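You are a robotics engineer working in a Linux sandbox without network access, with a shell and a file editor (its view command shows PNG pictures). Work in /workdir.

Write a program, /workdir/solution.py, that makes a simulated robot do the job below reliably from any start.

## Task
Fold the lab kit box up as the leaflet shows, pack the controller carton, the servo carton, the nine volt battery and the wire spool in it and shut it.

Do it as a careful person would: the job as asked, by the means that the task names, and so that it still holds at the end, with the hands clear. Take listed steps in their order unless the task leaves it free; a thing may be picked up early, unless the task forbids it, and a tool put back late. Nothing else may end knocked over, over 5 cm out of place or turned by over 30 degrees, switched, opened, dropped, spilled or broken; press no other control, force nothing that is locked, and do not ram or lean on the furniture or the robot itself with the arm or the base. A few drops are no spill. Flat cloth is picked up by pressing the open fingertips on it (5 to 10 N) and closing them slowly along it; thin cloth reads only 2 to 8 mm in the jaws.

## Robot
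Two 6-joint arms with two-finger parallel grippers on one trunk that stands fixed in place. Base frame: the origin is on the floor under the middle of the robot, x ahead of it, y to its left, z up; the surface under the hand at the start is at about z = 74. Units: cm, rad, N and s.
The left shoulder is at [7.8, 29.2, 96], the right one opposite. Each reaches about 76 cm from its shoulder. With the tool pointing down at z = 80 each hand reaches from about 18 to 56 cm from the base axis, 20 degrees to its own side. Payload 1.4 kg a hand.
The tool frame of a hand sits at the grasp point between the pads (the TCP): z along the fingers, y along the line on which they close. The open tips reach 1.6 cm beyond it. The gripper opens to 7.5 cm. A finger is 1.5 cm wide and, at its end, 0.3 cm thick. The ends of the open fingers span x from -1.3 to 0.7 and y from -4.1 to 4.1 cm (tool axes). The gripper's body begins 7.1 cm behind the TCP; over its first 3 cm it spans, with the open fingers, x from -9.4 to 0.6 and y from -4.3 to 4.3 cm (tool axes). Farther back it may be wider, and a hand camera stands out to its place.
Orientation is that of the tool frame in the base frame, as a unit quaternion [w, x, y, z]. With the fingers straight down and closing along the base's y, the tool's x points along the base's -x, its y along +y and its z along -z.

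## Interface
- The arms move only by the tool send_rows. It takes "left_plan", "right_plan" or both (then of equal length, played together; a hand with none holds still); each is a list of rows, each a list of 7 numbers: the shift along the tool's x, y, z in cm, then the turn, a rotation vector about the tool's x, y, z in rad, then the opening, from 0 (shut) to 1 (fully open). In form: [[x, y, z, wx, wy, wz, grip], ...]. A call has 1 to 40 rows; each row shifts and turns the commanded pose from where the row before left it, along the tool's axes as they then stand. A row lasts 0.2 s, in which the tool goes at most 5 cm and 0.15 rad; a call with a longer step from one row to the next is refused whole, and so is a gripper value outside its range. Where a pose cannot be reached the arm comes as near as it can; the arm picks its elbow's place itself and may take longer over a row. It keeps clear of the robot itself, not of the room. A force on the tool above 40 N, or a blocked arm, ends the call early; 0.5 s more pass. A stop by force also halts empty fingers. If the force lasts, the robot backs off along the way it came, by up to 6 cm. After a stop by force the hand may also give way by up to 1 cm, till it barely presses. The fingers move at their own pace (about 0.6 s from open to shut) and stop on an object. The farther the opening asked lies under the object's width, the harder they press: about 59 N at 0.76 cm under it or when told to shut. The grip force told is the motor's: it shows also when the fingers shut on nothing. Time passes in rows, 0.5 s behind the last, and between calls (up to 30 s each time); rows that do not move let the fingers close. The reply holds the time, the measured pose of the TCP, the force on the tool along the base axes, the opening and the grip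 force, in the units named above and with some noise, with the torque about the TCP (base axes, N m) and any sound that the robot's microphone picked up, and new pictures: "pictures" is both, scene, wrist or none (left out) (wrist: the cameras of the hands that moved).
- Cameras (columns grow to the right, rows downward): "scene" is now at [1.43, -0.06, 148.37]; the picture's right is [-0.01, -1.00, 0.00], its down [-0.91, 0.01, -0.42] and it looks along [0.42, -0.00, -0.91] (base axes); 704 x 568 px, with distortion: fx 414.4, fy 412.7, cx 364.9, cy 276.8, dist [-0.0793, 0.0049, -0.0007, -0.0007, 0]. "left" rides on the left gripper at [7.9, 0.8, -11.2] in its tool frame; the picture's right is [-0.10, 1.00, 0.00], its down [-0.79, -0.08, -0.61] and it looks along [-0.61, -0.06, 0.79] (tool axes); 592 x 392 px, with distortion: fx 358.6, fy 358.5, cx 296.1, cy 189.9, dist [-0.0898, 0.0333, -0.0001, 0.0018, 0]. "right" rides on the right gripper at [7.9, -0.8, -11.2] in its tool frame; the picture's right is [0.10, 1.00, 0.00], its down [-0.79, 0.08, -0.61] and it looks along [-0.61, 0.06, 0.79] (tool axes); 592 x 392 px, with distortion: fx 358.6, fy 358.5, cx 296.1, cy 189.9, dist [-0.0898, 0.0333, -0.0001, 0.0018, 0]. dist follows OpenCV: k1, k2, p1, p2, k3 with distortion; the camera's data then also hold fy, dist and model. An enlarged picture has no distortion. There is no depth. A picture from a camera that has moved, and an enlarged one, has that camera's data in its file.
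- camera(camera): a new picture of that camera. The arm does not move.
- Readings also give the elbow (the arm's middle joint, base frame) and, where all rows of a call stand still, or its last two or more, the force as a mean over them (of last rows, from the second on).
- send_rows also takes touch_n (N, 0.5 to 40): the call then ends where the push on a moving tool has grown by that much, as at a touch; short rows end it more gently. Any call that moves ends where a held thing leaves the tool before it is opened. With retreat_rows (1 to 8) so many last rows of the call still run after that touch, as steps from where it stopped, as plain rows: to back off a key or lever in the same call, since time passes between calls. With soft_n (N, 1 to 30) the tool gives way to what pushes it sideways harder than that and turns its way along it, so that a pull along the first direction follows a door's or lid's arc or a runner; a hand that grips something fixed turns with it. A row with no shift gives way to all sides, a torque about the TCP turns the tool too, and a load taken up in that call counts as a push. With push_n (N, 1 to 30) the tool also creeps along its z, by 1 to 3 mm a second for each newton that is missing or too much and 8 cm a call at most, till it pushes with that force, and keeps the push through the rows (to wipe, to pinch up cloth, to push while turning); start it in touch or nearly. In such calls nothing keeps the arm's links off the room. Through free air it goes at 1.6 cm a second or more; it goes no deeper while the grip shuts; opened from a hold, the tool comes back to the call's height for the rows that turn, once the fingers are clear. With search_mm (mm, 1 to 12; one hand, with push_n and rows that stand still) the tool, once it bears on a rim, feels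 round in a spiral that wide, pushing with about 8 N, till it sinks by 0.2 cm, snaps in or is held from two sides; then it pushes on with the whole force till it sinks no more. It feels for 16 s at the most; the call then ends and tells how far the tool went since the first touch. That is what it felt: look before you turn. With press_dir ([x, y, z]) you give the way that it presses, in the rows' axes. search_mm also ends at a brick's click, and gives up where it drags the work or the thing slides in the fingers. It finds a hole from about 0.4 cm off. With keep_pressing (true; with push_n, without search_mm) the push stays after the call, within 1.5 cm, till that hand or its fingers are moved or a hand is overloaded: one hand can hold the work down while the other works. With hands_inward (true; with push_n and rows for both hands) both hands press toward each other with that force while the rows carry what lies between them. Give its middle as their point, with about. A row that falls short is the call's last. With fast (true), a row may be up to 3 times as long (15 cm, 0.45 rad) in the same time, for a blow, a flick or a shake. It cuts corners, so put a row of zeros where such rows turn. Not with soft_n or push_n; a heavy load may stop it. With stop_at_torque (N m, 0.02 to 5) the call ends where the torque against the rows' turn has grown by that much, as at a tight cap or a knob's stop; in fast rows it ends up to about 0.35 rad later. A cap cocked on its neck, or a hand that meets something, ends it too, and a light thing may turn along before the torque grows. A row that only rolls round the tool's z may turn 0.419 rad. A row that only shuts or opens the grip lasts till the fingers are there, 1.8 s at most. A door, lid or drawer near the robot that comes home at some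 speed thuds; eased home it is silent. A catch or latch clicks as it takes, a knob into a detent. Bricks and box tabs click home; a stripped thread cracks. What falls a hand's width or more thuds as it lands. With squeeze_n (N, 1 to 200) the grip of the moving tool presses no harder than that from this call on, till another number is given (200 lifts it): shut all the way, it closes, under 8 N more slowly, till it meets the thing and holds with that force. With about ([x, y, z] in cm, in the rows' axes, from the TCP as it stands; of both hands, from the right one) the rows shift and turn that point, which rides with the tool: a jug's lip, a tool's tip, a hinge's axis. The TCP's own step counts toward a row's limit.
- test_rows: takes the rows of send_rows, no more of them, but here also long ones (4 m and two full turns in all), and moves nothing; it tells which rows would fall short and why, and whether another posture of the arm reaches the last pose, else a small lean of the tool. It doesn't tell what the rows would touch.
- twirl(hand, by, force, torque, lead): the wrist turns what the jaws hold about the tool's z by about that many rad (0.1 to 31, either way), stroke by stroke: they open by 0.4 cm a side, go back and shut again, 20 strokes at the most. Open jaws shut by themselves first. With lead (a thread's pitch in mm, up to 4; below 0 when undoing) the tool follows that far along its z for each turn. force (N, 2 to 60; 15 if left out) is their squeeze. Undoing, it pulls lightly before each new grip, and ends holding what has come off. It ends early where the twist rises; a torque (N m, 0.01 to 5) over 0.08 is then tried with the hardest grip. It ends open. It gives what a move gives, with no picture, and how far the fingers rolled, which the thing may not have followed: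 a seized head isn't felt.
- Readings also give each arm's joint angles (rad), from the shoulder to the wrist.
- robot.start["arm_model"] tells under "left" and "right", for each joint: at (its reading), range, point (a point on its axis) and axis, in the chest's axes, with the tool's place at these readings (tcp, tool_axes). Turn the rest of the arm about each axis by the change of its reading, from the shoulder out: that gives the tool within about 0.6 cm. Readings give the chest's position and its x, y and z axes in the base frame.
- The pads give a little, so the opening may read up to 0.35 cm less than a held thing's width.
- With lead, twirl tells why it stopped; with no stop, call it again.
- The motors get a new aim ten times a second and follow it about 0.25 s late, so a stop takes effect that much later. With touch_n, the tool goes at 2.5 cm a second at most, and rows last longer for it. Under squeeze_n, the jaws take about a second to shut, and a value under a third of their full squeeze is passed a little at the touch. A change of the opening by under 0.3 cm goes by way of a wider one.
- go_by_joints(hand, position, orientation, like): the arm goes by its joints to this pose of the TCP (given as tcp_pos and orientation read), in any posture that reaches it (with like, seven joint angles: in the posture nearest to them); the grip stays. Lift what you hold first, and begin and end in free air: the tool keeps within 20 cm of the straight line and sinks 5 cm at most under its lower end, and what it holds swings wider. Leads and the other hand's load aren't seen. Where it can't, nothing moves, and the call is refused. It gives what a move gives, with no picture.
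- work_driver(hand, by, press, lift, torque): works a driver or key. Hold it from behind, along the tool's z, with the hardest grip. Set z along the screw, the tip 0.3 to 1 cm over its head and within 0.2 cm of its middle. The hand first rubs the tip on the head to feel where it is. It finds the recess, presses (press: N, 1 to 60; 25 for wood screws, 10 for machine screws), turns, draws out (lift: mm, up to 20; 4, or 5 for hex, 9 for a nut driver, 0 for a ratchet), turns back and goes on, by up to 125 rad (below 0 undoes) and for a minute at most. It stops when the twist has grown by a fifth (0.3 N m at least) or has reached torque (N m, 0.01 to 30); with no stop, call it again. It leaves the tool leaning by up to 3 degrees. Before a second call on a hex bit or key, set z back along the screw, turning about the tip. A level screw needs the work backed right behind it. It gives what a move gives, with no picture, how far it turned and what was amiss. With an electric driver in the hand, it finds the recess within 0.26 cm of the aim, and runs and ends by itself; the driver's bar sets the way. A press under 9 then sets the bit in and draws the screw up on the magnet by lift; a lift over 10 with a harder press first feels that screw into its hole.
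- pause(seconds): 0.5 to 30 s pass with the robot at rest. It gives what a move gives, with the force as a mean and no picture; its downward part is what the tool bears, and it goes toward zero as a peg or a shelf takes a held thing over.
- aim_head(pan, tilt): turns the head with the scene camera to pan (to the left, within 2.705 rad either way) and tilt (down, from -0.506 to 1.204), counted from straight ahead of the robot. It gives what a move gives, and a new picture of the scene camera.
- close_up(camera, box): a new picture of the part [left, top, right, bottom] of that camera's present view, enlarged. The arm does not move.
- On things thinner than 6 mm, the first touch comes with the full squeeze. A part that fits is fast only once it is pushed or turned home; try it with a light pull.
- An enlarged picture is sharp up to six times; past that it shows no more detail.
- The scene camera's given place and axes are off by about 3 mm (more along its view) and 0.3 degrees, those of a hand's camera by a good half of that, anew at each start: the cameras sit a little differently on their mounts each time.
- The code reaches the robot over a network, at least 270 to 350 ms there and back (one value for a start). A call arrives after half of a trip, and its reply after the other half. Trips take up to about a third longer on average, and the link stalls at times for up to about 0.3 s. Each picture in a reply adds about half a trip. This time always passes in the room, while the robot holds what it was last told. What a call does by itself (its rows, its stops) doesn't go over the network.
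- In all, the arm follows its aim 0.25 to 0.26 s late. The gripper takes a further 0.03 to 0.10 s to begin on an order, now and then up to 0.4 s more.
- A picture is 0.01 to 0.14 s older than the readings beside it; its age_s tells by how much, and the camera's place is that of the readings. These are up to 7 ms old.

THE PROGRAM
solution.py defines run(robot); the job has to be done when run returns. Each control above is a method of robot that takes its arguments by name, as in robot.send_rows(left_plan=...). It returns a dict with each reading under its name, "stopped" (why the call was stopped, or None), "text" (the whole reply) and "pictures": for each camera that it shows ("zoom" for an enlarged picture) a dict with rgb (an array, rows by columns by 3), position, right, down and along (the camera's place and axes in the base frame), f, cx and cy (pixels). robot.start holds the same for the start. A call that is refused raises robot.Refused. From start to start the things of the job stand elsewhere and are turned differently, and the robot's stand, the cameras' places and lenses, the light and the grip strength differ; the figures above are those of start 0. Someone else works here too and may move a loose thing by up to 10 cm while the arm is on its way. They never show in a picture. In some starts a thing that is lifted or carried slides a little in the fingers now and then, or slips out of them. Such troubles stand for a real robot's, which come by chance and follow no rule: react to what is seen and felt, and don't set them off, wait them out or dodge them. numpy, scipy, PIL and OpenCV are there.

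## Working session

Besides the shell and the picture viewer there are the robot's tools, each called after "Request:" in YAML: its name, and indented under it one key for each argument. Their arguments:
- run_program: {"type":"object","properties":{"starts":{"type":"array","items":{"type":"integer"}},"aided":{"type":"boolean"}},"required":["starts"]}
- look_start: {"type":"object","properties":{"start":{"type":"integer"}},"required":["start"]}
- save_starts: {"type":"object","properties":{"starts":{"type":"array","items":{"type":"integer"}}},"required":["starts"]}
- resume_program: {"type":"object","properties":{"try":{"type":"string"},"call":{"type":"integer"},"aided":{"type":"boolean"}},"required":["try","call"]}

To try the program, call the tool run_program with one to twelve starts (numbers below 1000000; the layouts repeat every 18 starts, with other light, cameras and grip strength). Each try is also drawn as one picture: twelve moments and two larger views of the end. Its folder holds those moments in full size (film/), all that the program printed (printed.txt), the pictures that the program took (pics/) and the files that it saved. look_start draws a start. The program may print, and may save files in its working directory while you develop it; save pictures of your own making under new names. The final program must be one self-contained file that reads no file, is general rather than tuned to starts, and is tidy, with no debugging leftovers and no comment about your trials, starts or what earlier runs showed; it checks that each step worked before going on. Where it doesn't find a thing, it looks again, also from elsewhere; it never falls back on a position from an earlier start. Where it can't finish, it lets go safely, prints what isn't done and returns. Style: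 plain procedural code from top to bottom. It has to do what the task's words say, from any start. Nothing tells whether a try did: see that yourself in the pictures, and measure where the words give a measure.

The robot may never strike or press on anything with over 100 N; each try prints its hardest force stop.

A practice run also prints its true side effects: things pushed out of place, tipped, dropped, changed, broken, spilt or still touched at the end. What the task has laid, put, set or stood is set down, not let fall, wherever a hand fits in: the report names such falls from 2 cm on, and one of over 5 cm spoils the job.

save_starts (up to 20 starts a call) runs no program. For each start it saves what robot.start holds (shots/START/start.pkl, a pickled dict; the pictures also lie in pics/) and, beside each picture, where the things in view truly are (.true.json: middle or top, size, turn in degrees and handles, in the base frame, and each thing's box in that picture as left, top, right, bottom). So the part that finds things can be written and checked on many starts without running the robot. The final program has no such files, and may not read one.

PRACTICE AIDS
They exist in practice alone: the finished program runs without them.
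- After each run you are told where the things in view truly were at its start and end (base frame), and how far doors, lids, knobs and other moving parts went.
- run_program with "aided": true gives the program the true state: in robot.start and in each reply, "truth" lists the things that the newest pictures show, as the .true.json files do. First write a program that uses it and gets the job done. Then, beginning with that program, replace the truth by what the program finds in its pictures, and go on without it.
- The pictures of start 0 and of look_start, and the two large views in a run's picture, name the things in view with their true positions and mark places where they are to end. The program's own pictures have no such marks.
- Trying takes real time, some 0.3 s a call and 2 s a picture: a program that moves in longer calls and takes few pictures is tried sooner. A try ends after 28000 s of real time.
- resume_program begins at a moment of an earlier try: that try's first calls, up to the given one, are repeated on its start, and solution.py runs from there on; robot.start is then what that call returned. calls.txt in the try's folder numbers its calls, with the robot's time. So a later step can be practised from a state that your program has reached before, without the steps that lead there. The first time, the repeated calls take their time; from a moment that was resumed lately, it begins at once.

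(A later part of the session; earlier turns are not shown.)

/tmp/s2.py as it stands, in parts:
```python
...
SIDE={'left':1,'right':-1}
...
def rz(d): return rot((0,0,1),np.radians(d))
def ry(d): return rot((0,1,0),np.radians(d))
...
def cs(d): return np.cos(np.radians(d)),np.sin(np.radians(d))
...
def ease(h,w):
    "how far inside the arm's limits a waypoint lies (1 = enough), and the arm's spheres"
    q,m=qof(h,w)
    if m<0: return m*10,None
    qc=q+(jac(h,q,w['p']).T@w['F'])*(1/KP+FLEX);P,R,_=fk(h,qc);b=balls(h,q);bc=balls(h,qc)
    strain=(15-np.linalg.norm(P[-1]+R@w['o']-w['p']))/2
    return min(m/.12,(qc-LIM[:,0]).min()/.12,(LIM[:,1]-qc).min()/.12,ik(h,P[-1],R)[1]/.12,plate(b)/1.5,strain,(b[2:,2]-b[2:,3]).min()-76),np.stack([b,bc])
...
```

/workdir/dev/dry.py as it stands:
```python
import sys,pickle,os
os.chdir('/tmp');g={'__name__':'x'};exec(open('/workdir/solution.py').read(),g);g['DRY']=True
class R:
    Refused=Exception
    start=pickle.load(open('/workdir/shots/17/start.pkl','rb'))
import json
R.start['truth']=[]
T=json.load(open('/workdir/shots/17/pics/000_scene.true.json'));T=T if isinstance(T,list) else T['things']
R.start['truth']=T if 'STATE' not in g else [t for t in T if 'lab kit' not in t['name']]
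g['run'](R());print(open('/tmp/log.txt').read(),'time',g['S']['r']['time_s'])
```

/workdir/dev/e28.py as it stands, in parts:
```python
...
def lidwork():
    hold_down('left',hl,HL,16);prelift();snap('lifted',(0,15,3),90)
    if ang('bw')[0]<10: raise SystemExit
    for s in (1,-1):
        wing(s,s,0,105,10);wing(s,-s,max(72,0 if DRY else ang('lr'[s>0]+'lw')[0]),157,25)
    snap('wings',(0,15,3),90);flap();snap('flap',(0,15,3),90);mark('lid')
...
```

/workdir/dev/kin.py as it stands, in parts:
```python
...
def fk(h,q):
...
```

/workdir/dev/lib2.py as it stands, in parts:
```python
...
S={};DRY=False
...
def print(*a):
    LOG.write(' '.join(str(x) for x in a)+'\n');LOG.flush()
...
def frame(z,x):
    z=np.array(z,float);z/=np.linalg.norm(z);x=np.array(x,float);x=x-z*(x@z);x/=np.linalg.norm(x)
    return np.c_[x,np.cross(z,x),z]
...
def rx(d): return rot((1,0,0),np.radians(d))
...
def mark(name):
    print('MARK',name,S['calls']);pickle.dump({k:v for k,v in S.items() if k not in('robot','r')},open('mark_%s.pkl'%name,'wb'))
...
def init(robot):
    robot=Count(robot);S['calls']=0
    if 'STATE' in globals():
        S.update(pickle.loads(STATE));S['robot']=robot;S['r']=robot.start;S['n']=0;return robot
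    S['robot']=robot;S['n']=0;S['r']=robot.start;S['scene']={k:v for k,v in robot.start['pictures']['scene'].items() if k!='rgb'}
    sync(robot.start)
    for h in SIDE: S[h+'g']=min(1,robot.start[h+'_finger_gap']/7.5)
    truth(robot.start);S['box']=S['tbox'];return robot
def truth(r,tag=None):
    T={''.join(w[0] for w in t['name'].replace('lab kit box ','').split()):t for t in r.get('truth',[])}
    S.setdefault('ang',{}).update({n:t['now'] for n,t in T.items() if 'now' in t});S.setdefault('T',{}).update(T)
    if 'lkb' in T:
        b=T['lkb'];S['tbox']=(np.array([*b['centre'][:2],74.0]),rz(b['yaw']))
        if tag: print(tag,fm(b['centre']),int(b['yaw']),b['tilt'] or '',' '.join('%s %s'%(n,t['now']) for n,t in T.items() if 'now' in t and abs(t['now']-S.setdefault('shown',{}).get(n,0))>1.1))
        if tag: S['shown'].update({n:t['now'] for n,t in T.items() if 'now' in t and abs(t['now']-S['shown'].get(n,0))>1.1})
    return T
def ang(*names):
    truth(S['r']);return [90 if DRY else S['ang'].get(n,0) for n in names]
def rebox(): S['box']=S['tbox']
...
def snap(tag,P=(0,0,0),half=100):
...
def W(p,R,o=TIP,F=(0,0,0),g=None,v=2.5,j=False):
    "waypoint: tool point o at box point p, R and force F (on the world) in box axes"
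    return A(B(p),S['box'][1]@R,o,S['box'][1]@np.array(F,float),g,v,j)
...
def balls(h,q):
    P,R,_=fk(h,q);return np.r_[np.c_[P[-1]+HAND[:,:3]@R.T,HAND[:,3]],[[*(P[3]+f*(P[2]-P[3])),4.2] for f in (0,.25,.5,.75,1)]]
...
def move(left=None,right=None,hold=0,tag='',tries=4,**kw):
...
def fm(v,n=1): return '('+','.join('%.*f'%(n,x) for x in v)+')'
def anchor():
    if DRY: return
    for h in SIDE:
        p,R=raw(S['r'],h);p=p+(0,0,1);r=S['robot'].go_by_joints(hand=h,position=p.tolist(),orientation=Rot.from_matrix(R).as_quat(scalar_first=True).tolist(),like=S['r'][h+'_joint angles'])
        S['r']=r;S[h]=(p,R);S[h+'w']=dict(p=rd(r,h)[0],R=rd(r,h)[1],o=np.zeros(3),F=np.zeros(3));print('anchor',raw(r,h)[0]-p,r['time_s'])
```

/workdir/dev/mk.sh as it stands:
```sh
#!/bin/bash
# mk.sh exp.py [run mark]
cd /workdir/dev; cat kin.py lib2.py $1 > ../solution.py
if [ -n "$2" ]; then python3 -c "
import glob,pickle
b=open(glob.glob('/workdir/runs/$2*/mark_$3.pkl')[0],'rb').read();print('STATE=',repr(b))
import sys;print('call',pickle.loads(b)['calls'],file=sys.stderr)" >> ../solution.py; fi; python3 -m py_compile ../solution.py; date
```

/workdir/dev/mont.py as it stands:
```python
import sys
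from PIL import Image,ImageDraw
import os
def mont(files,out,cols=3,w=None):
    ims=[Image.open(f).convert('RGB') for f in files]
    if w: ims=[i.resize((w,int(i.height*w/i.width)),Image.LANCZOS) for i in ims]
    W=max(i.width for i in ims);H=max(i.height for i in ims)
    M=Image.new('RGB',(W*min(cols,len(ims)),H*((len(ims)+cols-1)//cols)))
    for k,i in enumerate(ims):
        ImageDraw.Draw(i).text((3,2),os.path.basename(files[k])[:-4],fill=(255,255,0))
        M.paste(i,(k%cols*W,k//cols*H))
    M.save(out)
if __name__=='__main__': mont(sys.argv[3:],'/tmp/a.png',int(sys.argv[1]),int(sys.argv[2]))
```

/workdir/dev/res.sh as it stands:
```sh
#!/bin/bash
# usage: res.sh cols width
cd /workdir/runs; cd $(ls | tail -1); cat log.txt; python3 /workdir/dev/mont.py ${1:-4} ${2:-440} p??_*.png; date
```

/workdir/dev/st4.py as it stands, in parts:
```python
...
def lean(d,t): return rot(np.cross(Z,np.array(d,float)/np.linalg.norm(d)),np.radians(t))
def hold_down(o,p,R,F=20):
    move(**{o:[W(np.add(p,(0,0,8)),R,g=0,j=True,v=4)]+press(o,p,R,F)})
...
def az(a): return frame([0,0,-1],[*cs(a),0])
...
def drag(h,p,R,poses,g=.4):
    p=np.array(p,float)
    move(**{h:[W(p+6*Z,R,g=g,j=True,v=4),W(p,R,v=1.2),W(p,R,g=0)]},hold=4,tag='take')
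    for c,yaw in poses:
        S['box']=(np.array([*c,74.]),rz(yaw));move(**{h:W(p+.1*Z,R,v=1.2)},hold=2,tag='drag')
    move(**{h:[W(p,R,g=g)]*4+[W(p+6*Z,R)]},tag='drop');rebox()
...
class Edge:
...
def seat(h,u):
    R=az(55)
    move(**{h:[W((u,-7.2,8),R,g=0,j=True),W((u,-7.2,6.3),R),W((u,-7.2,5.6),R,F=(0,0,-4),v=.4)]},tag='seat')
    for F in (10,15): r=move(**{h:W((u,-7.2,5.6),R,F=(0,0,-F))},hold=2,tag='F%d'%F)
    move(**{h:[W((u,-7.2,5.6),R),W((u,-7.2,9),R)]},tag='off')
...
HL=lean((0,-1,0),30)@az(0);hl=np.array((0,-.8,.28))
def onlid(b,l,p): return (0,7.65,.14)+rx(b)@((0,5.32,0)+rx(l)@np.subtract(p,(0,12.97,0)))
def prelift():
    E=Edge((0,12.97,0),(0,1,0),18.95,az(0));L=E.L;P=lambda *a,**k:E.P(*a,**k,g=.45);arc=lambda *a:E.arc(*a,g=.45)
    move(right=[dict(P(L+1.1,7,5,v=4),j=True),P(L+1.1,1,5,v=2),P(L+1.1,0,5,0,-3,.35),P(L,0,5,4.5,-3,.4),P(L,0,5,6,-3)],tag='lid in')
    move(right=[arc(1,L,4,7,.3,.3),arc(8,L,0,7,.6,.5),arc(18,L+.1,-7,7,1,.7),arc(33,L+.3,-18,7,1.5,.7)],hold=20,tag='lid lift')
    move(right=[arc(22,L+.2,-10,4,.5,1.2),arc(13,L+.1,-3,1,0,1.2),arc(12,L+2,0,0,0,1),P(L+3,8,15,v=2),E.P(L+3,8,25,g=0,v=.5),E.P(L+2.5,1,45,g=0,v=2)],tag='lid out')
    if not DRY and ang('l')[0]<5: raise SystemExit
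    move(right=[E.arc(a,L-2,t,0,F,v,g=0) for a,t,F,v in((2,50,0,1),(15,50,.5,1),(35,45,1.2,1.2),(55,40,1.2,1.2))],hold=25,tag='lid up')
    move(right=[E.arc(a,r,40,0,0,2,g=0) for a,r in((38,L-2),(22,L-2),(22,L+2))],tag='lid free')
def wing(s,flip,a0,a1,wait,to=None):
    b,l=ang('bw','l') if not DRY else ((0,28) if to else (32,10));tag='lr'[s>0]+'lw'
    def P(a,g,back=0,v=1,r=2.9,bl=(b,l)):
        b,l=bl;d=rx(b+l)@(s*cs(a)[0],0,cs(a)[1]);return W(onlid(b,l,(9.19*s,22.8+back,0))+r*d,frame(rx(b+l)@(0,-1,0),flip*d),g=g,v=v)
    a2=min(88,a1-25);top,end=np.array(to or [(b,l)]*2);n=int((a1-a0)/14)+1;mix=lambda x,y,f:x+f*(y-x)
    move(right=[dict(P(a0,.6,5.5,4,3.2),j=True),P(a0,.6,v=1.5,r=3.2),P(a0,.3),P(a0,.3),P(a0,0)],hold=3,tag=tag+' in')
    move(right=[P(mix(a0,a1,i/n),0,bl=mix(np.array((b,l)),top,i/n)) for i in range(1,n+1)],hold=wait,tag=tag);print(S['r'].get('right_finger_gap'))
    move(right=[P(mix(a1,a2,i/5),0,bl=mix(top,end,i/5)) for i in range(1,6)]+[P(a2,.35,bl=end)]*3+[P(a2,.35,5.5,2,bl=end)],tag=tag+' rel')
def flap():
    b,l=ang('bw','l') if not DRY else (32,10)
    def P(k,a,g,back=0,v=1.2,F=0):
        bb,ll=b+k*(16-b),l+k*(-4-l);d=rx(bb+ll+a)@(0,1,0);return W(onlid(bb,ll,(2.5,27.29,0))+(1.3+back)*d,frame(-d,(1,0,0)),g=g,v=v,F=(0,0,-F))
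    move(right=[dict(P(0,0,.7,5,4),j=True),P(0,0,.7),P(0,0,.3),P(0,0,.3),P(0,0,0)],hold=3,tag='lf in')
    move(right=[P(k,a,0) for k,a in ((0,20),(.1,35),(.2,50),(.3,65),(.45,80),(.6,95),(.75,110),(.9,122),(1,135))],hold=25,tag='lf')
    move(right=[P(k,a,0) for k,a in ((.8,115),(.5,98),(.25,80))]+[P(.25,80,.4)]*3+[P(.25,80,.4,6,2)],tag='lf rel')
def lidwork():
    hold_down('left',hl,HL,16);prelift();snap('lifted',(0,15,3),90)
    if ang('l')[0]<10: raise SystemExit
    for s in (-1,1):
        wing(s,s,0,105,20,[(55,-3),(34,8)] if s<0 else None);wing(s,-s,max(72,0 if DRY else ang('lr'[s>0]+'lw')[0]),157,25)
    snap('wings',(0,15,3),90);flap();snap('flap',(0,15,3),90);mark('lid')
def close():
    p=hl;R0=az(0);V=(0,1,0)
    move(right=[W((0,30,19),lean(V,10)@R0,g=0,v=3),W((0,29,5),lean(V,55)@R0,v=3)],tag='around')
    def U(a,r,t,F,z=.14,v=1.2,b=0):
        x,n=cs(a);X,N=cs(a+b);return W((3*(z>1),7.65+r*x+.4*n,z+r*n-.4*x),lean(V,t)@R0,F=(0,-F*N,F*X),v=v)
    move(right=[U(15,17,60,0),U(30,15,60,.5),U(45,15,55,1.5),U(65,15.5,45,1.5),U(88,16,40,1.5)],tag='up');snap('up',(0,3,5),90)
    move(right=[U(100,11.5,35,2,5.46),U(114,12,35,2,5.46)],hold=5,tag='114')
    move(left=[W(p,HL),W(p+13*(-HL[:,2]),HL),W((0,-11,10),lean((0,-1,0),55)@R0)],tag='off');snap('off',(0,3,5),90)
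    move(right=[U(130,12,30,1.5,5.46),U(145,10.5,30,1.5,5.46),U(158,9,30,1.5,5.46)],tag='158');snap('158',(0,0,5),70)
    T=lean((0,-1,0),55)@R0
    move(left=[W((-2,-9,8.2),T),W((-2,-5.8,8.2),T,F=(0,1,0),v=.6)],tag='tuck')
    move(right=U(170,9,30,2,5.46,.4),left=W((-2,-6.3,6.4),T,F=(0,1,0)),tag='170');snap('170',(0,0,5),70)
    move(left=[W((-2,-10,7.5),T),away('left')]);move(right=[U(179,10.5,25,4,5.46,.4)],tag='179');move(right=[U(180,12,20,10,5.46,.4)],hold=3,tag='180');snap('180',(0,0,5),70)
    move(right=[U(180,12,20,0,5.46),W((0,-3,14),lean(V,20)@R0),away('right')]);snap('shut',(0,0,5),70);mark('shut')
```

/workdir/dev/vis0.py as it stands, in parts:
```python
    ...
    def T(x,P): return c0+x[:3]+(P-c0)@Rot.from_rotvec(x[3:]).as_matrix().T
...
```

View /tmp/a.png

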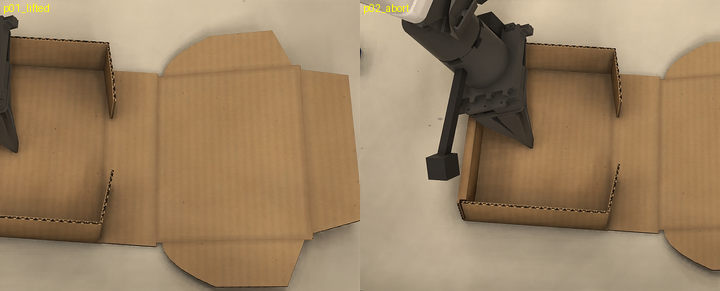

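```bash
cd /workdir/dev && python3 - <<'E'
s=open('st4.py').read()
s=s.replace("(55,40,1.2,1.2))]","(60,40,1.2,1.5),(88,30,1.2,1.5))]").replace("((38,L-2),(22,L-2),(22,L+2))","((65,L-2),(42,L-2),(32,L-1),(30,L+2))")
s=s.replace("((0,28) if to else (32,10))","(0,38)").replace("wing(s,s,0,105,20,[(55,-3),(34,8)] if s<0 else None)","wing(s,s,0,105,10)")
a=s.index('def flap');b=s.index('def lidwork')
s=s[:a]+'''def flap():
    b,l=ang('bw','l') if not DRY else (0,38)
    def P(b,l,a,g,back=0,v=1.2):
        d=rx(b+l+a)@(0,1,0);return W(onlid(b,l,(2.5,27.29,0))+(1.3+back)*d,frame(-d,(1,0,0)),g=g,v=v)
    move(right=[dict(P(b,l,0,.7,5,4),j=True),P(b,l,0,.7),P(b,l,0,.3),P(b,l,0,.3),P(b,l,0,0)],hold=3,tag='lf in')
    move(right=[P(*x,0) for x in ((15,22,5),(30,12,15),(48,4,25),(66,0,35))],hold=20,tag='bw');snap('bw',(0,15,3),90)
    move(right=[P(*x,0) for x in ((56,0,55),(46,0,75),(36,0,95),(27,0,115),(19,-2,135))],hold=25,tag='lf')
    move(right=[P(*x,0) for x in ((22,2,115),(26,6,98),(30,10,80))]+[P(30,10,80,.4)]*3+[P(30,10,80,.4,6,2)],tag='lf rel')
'''+s[b:]
s=s.replace("    if ang('l')[0]<10: raise SystemExit","    mark('lifted')\n    if ang('l')[0]<25: raise SystemExit")
open('st4.py','w').write(s)
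l=open('lib2.py').read()
l=l.replace("        if tag: print(tag,fm(b['centre']),int(b['yaw']),b['tilt'] or '',","        pose='%s %d %s'%(fm(b['centre']),b['yaw'],b['tilt'] or '');same=pose==S.get('pose');S['pose']=pose if tag else S.get('pose')\n        if tag: print(tag,'' if same else pose,")
open('lib2.py','w').write(l)
E
cat st4.py - > e26.py <<'E'
def run(robot):
    robot=init(robot);truth(robot.start);rebox()
    anchor();seat('left',0)
    lidwork();close()
E
./mk.sh e26.py 040 front; python3 dry.py | awk '!s[$1 $2 $3 $4]++' | head -30
```

```text
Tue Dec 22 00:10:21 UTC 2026
CLEAR lid up plate 9.3 (0) apart 16.7 (4) low 1.9
MARK lifted 140
7.5
UNREACH right lf 4 1 [0.62 0.96 1.37 1.52 2.3  0.9 ] 0.019749391284778373
UNREACH right lf rel 6 3 [0.6  0.62 1.28 1.56 2.   0.67] -0.019342748703701673
MARK lid 140
NEAR tuck 6.1 (1)
NEAR 170 6.3 (0)
MARK shut 140
 time 176.49999999999994call 140
```

```bash
cd /workdir/dev && sed -i 's/(2.5,27.29,0))+(1.3+back)\*d,frame(-d,(1,0,0)),/(1.5,27.29,0))+(1.5+back)*d,frame(-d,(1,0,0))@ry(-15),/' st4.py && cat st4.py - > e26.py <<'E'
def run(robot):
    robot=init(robot);truth(robot.start);rebox()
    anchor();seat('left',0)
    lidwork();close()
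E
./mk.sh e26.py 040 front; python3 dry.py | awk '!s[$1 $2 $3 $4]++' | head -30
```

```text
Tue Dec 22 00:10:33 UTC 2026
CLEAR lid up plate 9.3 (0) apart 16.7 (4) low 1.9
MARK lifted 140
7.5
MARK lid 140
NEAR tuck 6.1 (1)
NEAR 170 6.3 (0)
MARK shut 140
 time 176.49999999999994call 140
```

Request:
resume_program:
  try: "040_start17"
  call: 140
  aided: true

```text
start 17: the program ran to its end; ended at 549 s after 22 calls; force stops 0; side effects: kit box is still touched; kit box inner is still touched; kit box flap is still touched; picture: runs/049_start17/film.png
truly, at the start (base frame, cm): lab kit box middle [42.3, 5.2, 74.1], turned -85.0 degrees; controller carton middle [34.1, 37.4, 75.0], turned 147.0 degrees; lab kit box inside top [42.5, 5.3, 74.3], turned -85.0 degrees; servo carton middle [45.9, 29.2, 75.0], turned 92.0 degrees; nine volt battery middle [34.3, -15.4, 74.8], turned 24.0 degrees; wire spool middle [43.7, -24.8, 75.0], turned -83.0 degrees; lab kit box right front ear middle [33.2, -7.9, 74.1], turned to -0.0 degrees (shut 90.0, open 0.0); lab kit box right side middle [43.4, -7.0, 74.1], turned to 0.0 degrees (shut 90.0, open 0.0); lab kit box front wall middle [32.0, 4.3, 74.1], turned to -0.0 degrees (shut 90.0, open 0.0); lab kit box wall top middle [29.0, 4.0, 74.1], turned to -0.0 degrees (shut 90.0, open 0.0); lab kit box inner wall middle [26.1, 3.8, 74.1], turned to -0.0 degrees (shut 90.0, open 0.0); lab kit box right back ear middle [53.6, -6.1, 74.1], turned to 0.0 degrees (shut 90.0, open 0.0); lab kit box left front ear middle [31.0, 16.6, 74.1], turned to -0.0 degrees (shut 90.0, open 0.0); lab kit box back wall middle [52.6, 6.2, 74.1], turned to -0.0 degrees (shut 90.0, open 0.0); lab kit box left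 side middle [41.2, 17.5, 74.1], turned to 0.0 degrees (shut 90.0, open 0.0); lab kit box right lid wing middle [63.7, -4.1, 74.1], turned to 0.0 degrees (shut 90.0, open 0.0)
truly, at the end (base frame, cm): lab kit box middle [36.8, 4.1, 74.1], turned 178.0 degrees; controller carton middle [34.1, 37.4, 75.0], turned 147.0 degrees; lab kit box inside top [36.8, 3.9, 74.3], turned 178.0 degrees; servo carton middle [45.9, 29.2, 75.0], turned 92.0 degrees; nine volt battery middle [28.0, -43.2, 74.8], turned 0.0 degrees; wire spool middle [38.3, -43.1, 75.0], turned -179.0 degrees; lab kit box inner wall middle [37.1, 11.0, 76.9], turned to 92.6 degrees (shut 90.0, open 0.0); lab kit box front wall middle [37.1, 11.7, 76.8], turned to 89.5 degrees (shut 90.0, open 0.0); lab kit box wall top middle [37.1, 11.4, 79.5], turned to 86.6 degrees (shut 90.0, open 0.0); lab kit box right side middle [27.2, 4.4, 76.8], turned to 90.0 degrees (shut 90.0, open 0.0); lab kit box lid flap middle [35.7, -24.8, 78.4], turned to -0.6 degrees (shut 90.0, open 0.0); lab kit box left side middle [46.4, 3.7, 76.8], turned to 90.1 degrees (shut 90.0, open 0.0); lab kit box right lid wing middle [24.8, -15.7, 76.1], turned to 0.0 degrees (shut 90.0, open 0.0); lab kit box right back ear middle [29.8, -3.5, 76.8], turned to 80.4 degrees (shut 90.0, open 0.0); lab kit box left back ear middle [43.2, -4.0, 76.8], turned to 80.7 degrees (shut 90.0, open 0.0); lab kit box back wall middle [36.4, -6.3, 74.1], turned to 0.0 degrees (shut 90.0, open 0.0)
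truly, parts that move: lab kit box right front ear turns from 90 (shut) to 0 (open) degrees: -0 at the start, -0 to 89.6 on the way, 89.6 at the end; lab kit box right side turns from 90 (shut) to 0 (open) degrees: 0 at the start, 0 to 90.2 on the way, 90 at the end; lab kit box front wall turns from 90 (shut) to 0 (open) degrees: -0 at the start, -0 to 89.6 on the way, 89.5 at the end; lab kit box wall top turns from 90 (shut) to 0 (open) degrees: -0 at the start, -0 to 86.6 on the way, 86.6 at the end; lab kit box inner wall turns from 90 (shut) to 0 (open) degrees: -0 at the start, -0 to 102.2 on the way, 92.6 at the end; lab kit box right back ear turns from 90 (shut) to 0 (open) degrees: 0 at the start, 0 to 80.5 on the way, 80.4 at the end; lab kit box left front ear turns from 90 (shut) to 0 (open) degrees: -0 at the start, -0 to -0 on the way, -0 at the end; lab kit box back wall turns from 90 (shut) to 0 (open) degrees: -0 at the start, -0 to -0 on the way, 0 at the end
```

```bash
cd /workdir/dev && ./res.sh 5 360 | tail -n +10
```

```text
lid out r (-0.1,34.7,0.9) e(-0.1,0.2,-0.1) F(3,-3,1) g0.0 |  lf 1.3
lid up r (-0.1,13.5,17.2) e(-0.1,-0.2,0.1) F(3,2,-1) g0.0 |  lf 2.7 l 75.3
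lid free r (-0.1,31.3,10.5) e(-0.1,0.1,0.0) F(4,-3,-0) g0.0 |  lf 1.4
  [1 lifted] t=508  l 37.0
MARK lifted 154
llw in r (-12.2,20.8,6.2) e(-0.1,-0.1,0.2) F(-3,2,-0) g0.2 |  
llw r (-8.4,19.1,8.4) e(0.0,-0.1,0.1) F(-5,1,-1) g0.2 |  llw 104.2
0.19
llw rel r (-9.7,23.7,11.4) e(0.0,0.2,-0.2) F(0,-1,-4) g2.6 |  llw 56.6
llw in r (-10.6,20.1,8.3) e(-0.5,1.0,0.0) F(1,2,3) g0.0 | (37.1,4.1,74.1) -179  l 18.7
llw r (-6.7,20.1,7.1) e(-0.2,0.0,0.1) F(3,-0,-1) g0.0 |  l 25.5 lf 0.1
0.0
llw rel r (-9.3,23.3,11.6) e(0.0,-0.1,-0.1) F(-1,-1,-2) g2.6 | (36.8,4.1,74.1) 178  llw 44.4
   >> rlw in right hand out of reach, approached as far as the arm can: row 13 (row 13: the arm would meet the robot's body; short by 1.0 cm and 0.105 rad)
ABORT
  [2 abort] t=548  
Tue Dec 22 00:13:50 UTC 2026
```

View /tmp/a.png

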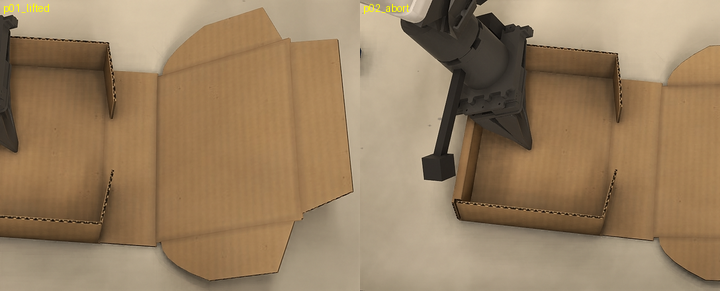

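```bash
cd /workdir/dev && cat kin.py lib2.py st4.py pl.py - > /tmp/s2.py <<'E'
import sys,builtins
DRY=True;S['r']={'time_s':0}
worst={}
def move(left=None,right=None,hold=0,tag='',**kw):
    for h,v in (('left',left),('right',right)):
        if v is None: continue
        for w in (v if isinstance(v,list) else [v]):
            m,b=ease(h,w);k=S['stage']+h[0];worst[k]=min(worst.get(k,9),m)
def mark(n): pass
def wp(s,a,l,back,tilt):
    d=rx(l)@(s*cs(a)[0],0,cs(a)[1]);R=frame(rx(l)@(0,-1,0),-d)@ry(tilt);return W(onlid(0,l,(9.19*s,22.8+back,0))+2.9*d,R)
out=[]
for yaw in (-180,-190,-200,-210):
  for x in range(34,45,2):
    for y in range(2,17,3):
        S['box']=(np.array([x,y,74.]),rz(yaw));worst.clear()
        S['stage']='h';hold_down('left',hl,HL,16)
        S['stage']='p';prelift();S['stage']='f';flap();T=[]
        for s in (1,-1):
            m=max((min(ease('right',wp(s,a,48,k,t))[0] for a,k in((0,0),(0,5),(50,0),(90,5),(120,0),(157,0))),t) for t in (-10,0,15,30));worst['w%d'%s]=m[0];T.append(m[1])
        out.append((min(v for k,v in worst.items() if k[0]!='p'),x,y,yaw,T,dict(worst)))
for o in sorted(out,key=lambda o:-o[0])[:10]: builtins.print('%.2f'%o[0],o[1:5],' '.join('%s %.1f'%kv for kv in o[5].items()))
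E
cd /tmp && time python3 s2.py
```

```text
-0.51 (40, 2, -200, [30, 15]) hl 1.0 pr -1.7 fr -0.5 w1 -0.3 w-1 1.3
-0.74 (34, 8, -190, [30, 15]) hl 1.0 pr -1.0 fr -0.7 w1 -0.2 w-1 1.5
-0.81 (36, 5, -200, [15, 15]) hl 1.0 pr -2.0 fr -0.8 w1 -0.2 w-1 2.6
-0.90 (34, 11, -180, [15, 15]) hl 1.0 pr -0.1 fr -0.8 w1 -0.9 w-1 0.1
-0.91 (38, 2, -210, [0, 30]) hl 1.0 pr -2.0 fr -0.9 w1 -0.3 w-1 2.3
-0.91 (42, 2, -200, [30, 15]) hl 1.0 pr -0.4 fr -0.9 w1 -0.7 w-1 1.1
-0.96 (34, 5, -200, [0, 15]) hl 1.0 pr -2.0 fr -0.5 w1 -1.0 w-1 2.2
-1.02 (36, 8, -190, [30, 15]) hl 1.0 pr -0.1 fr -1.0 w1 -0.6 w-1 1.2
-1.11 (34, 5, -190, [30, 15]) hl 1.0 pr -1.0 fr -0.7 w1 -1.1 w-1 0.6
-1.14 (36, 2, -200, [15, 15]) hl 1.0 pr -2.0 fr -0.7 w1 -1.1 w-1 1.7
real	0m23.101s
user	0m21.088s
sys	0m0.213s
```

```bash
cd /workdir/dev && cat kin.py lib2.py st4.py pl.py - > /tmp/s2.py <<'E'
import sys,builtins
def wp(s,a,l,back,tilt):
    d=rx(l)@(s*cs(a)[0],0,cs(a)[1]);R=frame(rx(l)@(0,-1,0),-d)@ry(tilt);return W(onlid(0,l,(9.19*s,22.8,0))+2.9*d-back*R[:,2],R)
def sc(h,s,l,t):
    m=9
    for a,k in((0,5),(157,0),(0,0),(50,0),(90,5),(120,0)):
        m=min(m,ease(h,wp(s,a,l,k,t))[0])
        if m<0: break
    return m
for s in (1,-1):
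 for yaw in range(-60,-251,-15):
  out=[]
  for x in range(31,50,3):
    for y in range(-12,19,5):
        S['box']=(np.array([x,y,74.]),rz(yaw))
        for h in SIDE:
            o='left' if h=='right' else 'right'
            if np.hypot(x-6,y-30*SIDE[o])>52: continue
            m=max((sc(h,s,l,t),t,l) for t in (-10,10,30,50) for l in (45,));out.append((round(m[0],1),h,x,y,m[1:]))
  builtins.print(s,yaw,sum(o[0]>.8 for o in out),[(float(o[0]),)+o[1:] for o in sorted(out,key=lambda o:-o[0])[:3] if o[0]>0])
E
cd /tmp && time python3 s2.py
```

```text
1 -60 0 []
1 -75 0 []
1 -90 0 []
1 -105 0 []
1 -120 0 []
1 -135 0 []
1 -150 0 []
1 -165 0 []
1 -180 0 []
1 -195 2 [(1.9, 'right', 49, 18, (10, 45)), (1.0, 'right', 49, 13, (10, 45)), (0.4, 'right', 43, 18, (-10, 45))]
1 -210 0 [(0.6, 'right', 49, 8, (-10, 45)), (0.6, 'right', 49, 13, (-10, 45)), (0.6, 'right', 49, 18, (-10, 45))]
1 -225 0 []
1 -240 0 []
-1 -60 0 []
-1 -75 0 []
-1 -90 0 []
-1 -105 0 []
-1 -120 0 []
-1 -135 0 []
-1 -150 0 []
-1 -165 0 []
-1 -180 2 [(1.5, 'right', 31, 18, (10, 45)), (1.0, 'right', 34, 18, (10, 45)), (0.4, 'right', 31, 13, (10, 45))]
-1 -195 17 [(4.2, 'right', 34, 18, (10, 45)), (3.7, 'right', 37, 18, (10, 45)), (3.3, 'right', 40, 18, (10, 45))]
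-1 -210 30 [(5.9, 'right', 43, 18, (10, 45)), (5.6, 'right', 46, 18, (10, 45)), (5.2, 'right', 40, 18, (10, 45))]
-1 -225 25 [(6.4, 'right', 49, 18, (10, 45)), (5.8, 'right', 49, 13, (10, 45)), (5.7, 'right', 46, 18, (10, 45))]
-1 -240 20 [(5.1, 'right', 49, 3, (30, 45)), (5.1, 'right', 49, 8, (30, 45)), (5.1, 'right', 49, 13, (30, 45))]
real	0m11.993s
user	0m10.569s
sys	0m0.167s
```

```bash
cd /workdir/dev && cat kin.py lib2.py st4.py pl.py - > /tmp/s2.py <<'E'
import sys,builtins
def wp(s,a,l,back,tilt):
    d=rx(l)@(s*cs(a)[0],0,cs(a)[1]);R=frame(rx(l)@(0,-1,0),-d)@ry(tilt);return W(onlid(0,l,(9.19*s,22.8,0))+2.9*d-back*R[:,2],R)
def low(ws,h='right'):
    m=9
    for w in ws:
        m=min(m,ease(h,w)[0])
        if m<-1: break
    return m
def fp(b,l,a,back,t):
    d=rx(b+l+a)@(0,1,0);return W(onlid(b,l,(1.5,27.29,0))+(1.5+back)*d,frame(-d,(1,0,0))@ry(-t))
out=[]
for yaw in (-180,-187,-195,-202,-210):
  for x in range(34,47,2):
    for y in range(3,19,3):
        S['box']=(np.array([x,y,74.]),rz(yaw));r=[]
        for s,a0 in((1,30),(-1,0)):
            r.append(max((round(low(wp(s,a,47,k,t) for a,k in((a0,5),(157,0),(a0,0),(60,0),(90,5),(120,0))),1),t) for t in (-10,0,10,25)))
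        r.append(max((round(low(fp(*p,t) for p in((19,-2,135,0),(30,10,80,6),(0,47,0,5),(66,0,35,0))),1),t) for t in (0,15,30)))
        out.append((min(q[0] for q in r),x,y,yaw,[(float(a),b) for a,b in r]))
for o in sorted(out,key=lambda o:-o[0])[:12]: builtins.print('%.2f'%o[0],o[1:])
E
cd /tmp && time python3 s2.py
```

```text
0.30 (40, 6, -195, [(1.3, 10), (0.8, 10), (0.3, 30)])
0.20 (42, 6, -195, [(1.7, 10), (0.6, 10), (0.2, 30)])
0.00 (38, 9, -187, [(1.6, 0), (0.0, 10), (0.5, 30)])
0.00 (38, 3, -195, [(0.4, 10), (0.0, 10), (-0.0, 15)])
0.00 (44, 6, -195, [(2.1, 10), (0.4, 10), (0.0, 30)])
0.00 (42, 3, -202, [(1.3, 10), (1.3, 10), (0.0, 30)])
-0.10 (34, 15, -180, [(1.3, 0), (0.5, 10), (-0.1, 30)])
-0.10 (36, 15, -180, [(2.4, 0), (0.2, 10), (-0.1, 30)])
-0.10 (36, 3, -195, [(-0.0, 10), (0.2, 10), (-0.1, 15)])
-0.10 (40, 3, -195, [(0.8, 25), (-0.1, 10), (0.4, 30)])
-0.20 (40, 9, -187, [(2.0, 0), (-0.2, 10), (0.8, 30)])
-0.20 (46, 6, -195, [(2.6, 0), (0.3, 10), (-0.2, 30)])
real	0m20.603s
user	0m18.442s
sys	0m0.180s
```

```bash
cd /workdir/dev && python3 - <<'E'
s=open('st4.py').read()
s=s.replace("(88,30,1.2,1.5))]","(85,30,1.2,1.5),(106,30,1.2,1.5))]").replace("((65,L-2),(42,L-2),(32,L-1),(30,L+2))","((85,L-2),(62,L-2),(42,L-1),(40,L+2))")
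a=s.index('def wing');b=s.index('def close')
s=s[:a]+'''def wing(s,a0,a1,wait,t=10):
    b,l=ang('bw','l') if not DRY else (0,47);tag='lr'[s>0]+'lw'
    def P(a,g,back=0,v=1,r=2.9):
        d=rx(b+l)@(s*cs(a)[0],0,cs(a)[1]);return W(onlid(b,l,(9.19*s,22.8+back,0))+r*d,frame(rx(b+l)@(0,-1,0),-d)@ry(t),g=g,v=v)
    g=.6+a0/100;r=3.2-a0/50
    move(right=[dict(P(a0,g,5.5,4,r),j=True),P(a0,g,v=1.5,r=r),P(a0,.5),P(a0,.3),P(a0,.2),P(a0,0)],hold=3,tag=tag+' in')
    move(right=[P(a,0) for a in np.linspace(a0,a1,int((a1-a0)/14)+2)[1:]],hold=wait,tag=tag)
    move(right=[P(a,0) for a in np.linspace(a1,92,6)[1:]]+[P(92,.35)]*3+[P(92,.35,5.5,2)],tag=tag+' rel')
def flap():
    b,l=ang('bw','l') if not DRY else (0,47)
    def P(b,l,a,g,back=0,v=1.2):
        d=rx(b+l+a)@(0,1,0);return W(onlid(b,l,(.5,27.29,0))+(1.5+back)*d,frame(-d,(1,0,0))@ry(-28),g=g,v=v)
    move(right=[dict(P(b,l,0,.7,5,4),j=True),P(b,l,0,.7),P(b,l,0,.3),P(b,l,0,.3),P(b,l,0,0)],hold=3,tag='lf in')
    move(right=[P(*x,0) for x in ((15,30,5),(30,16,15),(48,6,25),(66,0,35))],hold=20,tag='bw');snap('bw',(0,15,3),90)
    move(right=[P(*x,0) for x in ((56,0,55),(46,0,75),(36,0,95),(27,0,113),(19,-2,130))],hold=25,tag='lf')
    move(right=[P(*x,0) for x in ((22,2,112),(26,6,95),(30,10,76))]+[P(30,10,76,.4)]*3+[P(30,10,76,.4,5,2)],tag='lf rel')
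def lidwork():
    drag('left',(0,-7.3,3.5),az(0),[((40,7),-196)])
    hold_down('left',hl,HL,16);prelift();snap('lifted',(0,15,3),90);rebox();mark('lifted')
    if ang('l')[0]<25: raise SystemExit
    wing(-1,0,157,25);rebox();wing(1,32,157,25);rebox()
    snap('wings',(0,15,3),90);flap();snap('flap',(0,15,3),90);mark('lid')
'''+s[b:]
open('st4.py','w').write(s)
E
cat st4.py - > e26.py <<'E'
def run(robot):
    robot=init(robot);truth(robot.start);rebox()
    anchor();seat('left',0)
    lidwork();close()
E
./mk.sh e26.py 040 front; python3 dry.py | awk '!s[$1 $2 $3 $4]++' | head -30
```

```text
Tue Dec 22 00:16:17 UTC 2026
CLEAR lid out plate 0.2 (5) apart 24.1 (0) low 2.7
CLEAR lid up plate 0.4 (0) apart 11.7 (5) low 1.9
MARK lifted 140
MARK lid 140
NEAR tuck 5.9 (1)
NEAR 170 6.2 (0)
MARK shut 140
 time 154.39999999999998call 140
```

```bash
cd /workdir/dev && python3 - <<'E'
s=open('st4.py').read()
s=s.replace("""    drag('left',(0,-7.3,3.5),az(0),[((40,7),-196)])
    hold_down('left',hl,HL,16);prelift();snap('lifted',(0,15,3),90);rebox();mark('lifted')
""","""    p=np.array((0,-7.3,3.5));R=az(0)
    move(left=[W(p+6*Z,R,g=.4,j=True,v=4),W(p,R,v=1.2),W(p,R,g=0)],hold=4,tag='take');move(left=W(p,R,F=(0,2,-14)))
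    prelift();move(left=W(p,R));S['box']=(np.array([40,7,74.]),rz(-196));move(left=[W(p+.1*Z,R,v=1.2),W(p,R,F=(0,0,-10))],hold=2,tag='drag')
    snap('lifted',(0,15,3),90);rebox();mark('lifted')
""")
s=s.replace("move(left=[W(p,HL),W(p+13*(-HL[:,2]),HL),W((0,-11,10),lean((0,-1,0),55)@R0)],tag='off')","move(left=[W(p,R0)]+[W(p,R0,g=.4)]*3+[W(p+3*Z,R0),W((0,-12,9),lean((0,-1,0),25)@R0,g=0),W((0,-11,10),lean((0,-1,0),55)@R0)],tag='off')").replace("p=hl;R0","p=np.array((0,-7.3,3.5));R0")
s=s.replace("U(100,11.5,35,2,5.46),U(114,12,35,2,5.46)","U(100,11.5,35,2,5.46),U(108,12,35,2,5.46)")
open('st4.py','w').write(s)
E
cat st4.py - > e26.py <<'E'
def run(robot):
    robot=init(robot);truth(robot.start);rebox()
    anchor();seat('left',0)
    lidwork();close()
E
./mk.sh e26.py 040 front; python3 dry.py | awk '!s[$1 $2 $3 $4]++' | head -30
```

```text
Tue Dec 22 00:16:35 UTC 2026
CLEAR lid up plate 9.3 (0) apart 11.5 (5) low 1.9
MARK lifted 140
NEAR lf 5.8 (3)
MARK lid 140
NEAR tuck 5.9 (1)
NEAR 170 6.2 (0)
MARK shut 140
 time 152.20000000000002call 140
```

Request:
resume_program:
  try: "040_start17"
  call: 140
  aided: true

```text
start 17: the program ran to its end; ended at 543 s after 24 calls; force stops 0; side effects: kit box front is still touched; kit box inner is still touched; picture: runs/050_start17/film.png
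truly, at the start (base frame, cm): lab kit box middle [42.3, 5.2, 74.1], turned -85.0 degrees; controller carton middle [34.1, 37.4, 75.0], turned 147.0 degrees; lab kit box inside top [42.5, 5.3, 74.3], turned -85.0 degrees; servo carton middle [45.9, 29.2, 75.0], turned 92.0 degrees; nine volt battery middle [34.3, -15.4, 74.8], turned 24.0 degrees; wire spool middle [43.7, -24.8, 75.0], turned -83.0 degrees; lab kit box right front ear middle [33.2, -7.9, 74.1], turned to -0.0 degrees (shut 90.0, open 0.0); lab kit box right side middle [43.4, -7.0, 74.1], turned to 0.0 degrees (shut 90.0, open 0.0); lab kit box front wall middle [32.0, 4.3, 74.1], turned to -0.0 degrees (shut 90.0, open 0.0); lab kit box wall top middle [29.0, 4.0, 74.1], turned to -0.0 degrees (shut 90.0, open 0.0); lab kit box inner wall middle [26.1, 3.8, 74.1], turned to -0.0 degrees (shut 90.0, open 0.0); lab kit box right back ear middle [53.6, -6.1, 74.1], turned to 0.0 degrees (shut 90.0, open 0.0); lab kit box left front ear middle [31.0, 16.6, 74.1], turned to -0.0 degrees (shut 90.0, open 0.0); lab kit box back wall middle [52.6, 6.2, 74.1], turned to -0.0 degrees (shut 90.0, open 0.0); lab kit box left side middle [41.2, 17.5, 74.1], turned to 0.0 degrees (shut 90.0, open 0.0); lab kit box right lid wing middle [63.7, -4.1, 74.1], turned to 0.0 degrees (shut 90.0, open 0.0)
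truly, at the end (base frame, cm): lab kit box middle [39.9, 6.7, 74.2], turned 165.0 degrees; controller carton middle [34.1, 37.4, 75.0], turned 147.0 degrees; lab kit box inside top [39.8, 6.5, 74.3], turned 165.0 degrees; servo carton middle [45.9, 29.2, 75.0], turned 92.0 degrees; nine volt battery middle [28.0, -43.2, 74.8], turned 0.0 degrees; wire spool middle [38.3, -43.1, 75.0], turned -179.0 degrees; lab kit box wall top middle [41.8, 13.8, 79.5], turned to 87.1 degrees (shut 90.0, open 0.0); lab kit box inner wall middle [41.7, 13.5, 76.9], turned to 93.3 degrees (shut 90.0, open 0.0); lab kit box front wall middle [41.9, 14.1, 76.8], turned to 89.6 degrees (shut 90.0, open 0.0); lab kit box right lid wing middle [24.4, -7.7, 79.8], turned to 0.0 degrees (shut 90.0, open 0.0); lab kit box right front ear middle [35.3, 15.5, 76.8], turned to 89.6 degrees (shut 90.0, open 0.0); lab kit box lid flap middle [33.6, -16.7, 86.3], turned to -8.5 degrees (shut 90.0, open 0.0); lab kit box left side middle [49.2, 4.2, 76.8], turned to 90.2 degrees (shut 90.0, open 0.0); lab kit box right side middle [30.6, 9.2, 76.8], turned to 90.2 degrees (shut 90.0, open 0.0); lab kit box lid middle [35.3, -10.4, 79.5], turned to 49.0 degrees (shut 90.0, open 0.0); lab kit box right back ear middle [31.3, 0.9, 76.8], turned to 80.3 degrees (shut 90.0, open 0.0)
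truly, parts that move: lab kit box right front ear turns from 90 (shut) to 0 (open) degrees: -0 at the start, -0 to 89.7 on the way, 89.6 at the end; lab kit box right side turns from 90 (shut) to 0 (open) degrees: 0 at the start, 0 to 90.2 on the way, 90.2 at the end; lab kit box front wall turns from 90 (shut) to 0 (open) degrees: -0 at the start, -0 to 90.1 on the way, 89.6 at the end; lab kit box wall top turns from 90 (shut) to 0 (open) degrees: -0 at the start, -0 to 87.2 on the way, 87.1 at the end; lab kit box inner wall turns from 90 (shut) to 0 (open) degrees: -0 at the start, -0 to 102.2 on the way, 93.3 at the end; lab kit box right back ear turns from 90 (shut) to 0 (open) degrees: 0 at the start, 0 to 80.4 on the way, 80.3 at the end; lab kit box left front ear turns from 90 (shut) to 0 (open) degrees: -0 at the start, -0 to -0 on the way, -0 at the end; lab kit box back wall turns from 90 (shut) to 0 (open) degrees: -0 at the start, -0.7 to -0 on the way, -0.7 at the end
```

```bash
cd /workdir/dev && ./res.sh 5 360 | tail -n +8
```

```text
take l (-0.0,-7.1,3.5) e(-0.0,0.2,0.0) F(-0,0,2) g0.9 | (37.1,3.6,74.2) -180  iw 93.4
lid in r (0.0,31.6,-0.1) e(0.0,-0.3,-0.1) F(2,7,4) g3.5 | (37.1,3.6,74.2) 180  
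lid lift r (-0.1,28.9,10.4) e(-0.1,-0.3,-0.1) F(3,9,3) g3.5 | (37.1,3.7,74.1) -180  lf 4.4 l 24.2
lid out r (-0.0,34.6,1.1) e(-0.0,0.1,0.1) F(4,-3,1) g0.0 | (37.1,3.7,74.2) -180  lf 1.3 l 7.0
lid up r (-0.0,8.4,16.4) e(-0.0,-0.0,-0.1) F(4,2,-1) g0.0 | (37.1,3.6,74.2) 180 1 lf 2.6 l 96.1
lid free r (-0.1,29.2,13.4) e(-0.1,0.1,-0.1) F(3,-2,-0) g0.0 | (37.1,3.6,74.2) 180  lf 1.4 l 49.0
drag l (0.1,-7.2,3.4) e(0.1,0.1,-0.1) F(5,0,11) g0.9 | (39.8,6.7,74.2) 165  
  [1 lifted] t=516  
MARK lifted 157
llw in r (-12.1,19.4,7.4) e(-0.1,-0.1,-0.1) F(-3,-1,1) g0.2 |  
llw r (-6.2,18.7,8.1) e(0.3,0.1,-0.2) F(-2,-2,-0) g0.2 |  llw 153.8 lf -20.0
llw rel r (-9.2,20.9,13.5) e(-0.1,-0.0,-0.1) F(-0,-0,-2) g2.6 | (39.8,6.6,74.2) 165  llw 90.3 lf -8.5
   >> rlw in stopped in row 11 (right hand): the arm was blocked (arm near the robot's body); the commanded pose is now the measured one
   >> rlw in right hand out of reach, approached as far as the arm can: row 2 (row 2: the arm would meet the robot's body; short by 1.1 cm and 0.0 rad)
ABORT
  [2 abort] t=542 (39.9,6.7,74.2) 165  
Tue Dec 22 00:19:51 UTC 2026
```

View /tmp/a.png

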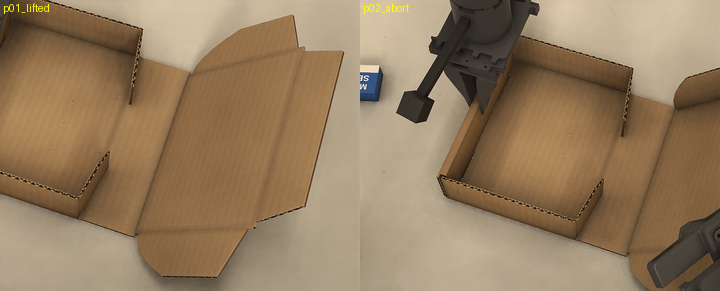

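```bash
cd /workdir/dev && cat kin.py lib2.py - > /tmp/s3.py <<'E'
import builtins,glob
for run in ('049','050'):
    p=pickle.load(open(glob.glob('/workdir/runs/%s*/p02_abort.pkl'%run)[0],'rb'));r=p['last'];q=np.delete(r['right_joint angles'],2)
    P,R,_=fk('right',q);builtins.print(q,'\n',P.round(1).tolist(),'\n',R.T.round(2).tolist(),'\n',balls('right',q).round(1).tolist());builtins.print(r['text'][-500:])
E
cd /tmp; python3 s3.py | grep -v '^left_\|^chest\|^head\|^right_'; ls /workdir/runs/050*/film
```

```text
[-0.38  0.68  2.18  0.92  0.56 -0.65] 
 [[6.0, -30.0, 96.0], [7.9, -30.7, 96.0], [23.3, -36.9, 116.5], [34.9, -41.5, 94.6], [30.8, -39.8, 88.6], [26.6, -24.6, 81.8]] 
 [[-1.0, 0.05, 0.07], [0.08, 0.43, 0.9], [0.01, 0.9, -0.43]] 
 [[26.6, -23.7, 81.4, 0.7], [27.6, -26.0, 82.4, 1.4], [29.1, -28.8, 83.6, 2.6], [27.7, -31.3, 87.9, 1.6], [27.3, -33.6, 83.0, 1.6], [34.5, -31.6, 87.4, 1.6], [34.1, -33.9, 82.5, 1.6], [30.9, -33.8, 85.8, 4.2], [30.8, -39.8, 88.6, 4.2], [23.5, -34.4, 86.7, 2.5], [18.0, -35.0, 87.5, 3.0], [34.9, -41.5, 94.6, 4.2], [32.0, -40.3, 100.0, 4.2], [29.1, -39.2, 105.5, 4.2], [26.2, -38.0, 111.0, 4.2], [23.3, -36.9, 116.5, 4.2]]
_force: 0.0
right hand out of reach, approached as far as the arm can: row 13 (row 13: the arm would meet the robot's body; short by 1.0 cm and 0.105 rad)
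right joints allow a turn about the tool's z of: [2.269, 0.0]
stops so far: 1, the hardest at 45 N
[ 0.96 -0.39  2.81  0.09  1.5  -1.3 ] 
 [[6.0, -30.0, 96.0], [7.1, -28.4, 96.0], [1.4, -36.5, 120.5], [13.3, -19.5, 106.0], [15.8, -16.0, 100.1], [23.4, -10.3, 85.7]] 
 [[0.69, -0.69, -0.22], [-0.67, -0.49, -0.55], [0.28, 0.53, -0.8]] 
 [[23.7, -9.8, 84.9, 0.7], [22.3, -10.4, 87.2, 1.4], [20.5, -10.9, 89.9, 2.6], [18.6, -15.4, 91.4, 1.6], [22.2, -12.8, 94.4, 1.6], [13.9, -10.7, 92.9, 1.6], [17.5, -8.1, 95.8, 1.6], [17.7, -12.5, 94.7, 4.2], [15.8, -15.9, 100.1, 4.2], [22.5, -18.1, 93.9, 2.5], [26.0, -22.5, 93.6, 3.0], [13.3, -19.5, 106.0, 4.2], [10.4, -23.8, 109.7, 4.2], [7.4, -28.0, 113.3, 4.2], [4.4, -32.3, 116.9, 4.2], [1.4, -36.5, 120.5, 4.2]]
805, 0.091, 1.496, -1.3]
right hand out of reach, approached as far as the arm can: row 2 (row 2: the arm would meet the robot's body; short by 1.1 cm and 0.0 rad)
left joints allow a turn about the tool's z of: [2.269, -1.92]
right joints allow a turn about the tool's z of: [3.665, 0.0]
stops so far: 2, the hardest at 45 N
00_459s.png
01_459s.png
02_491s.png
03_491s.png
04_491s.png
05_491s.png
06_517s.png
07_517s.png
08_517s.png
09_517s.png
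10_543s.png
11_543s.png
```

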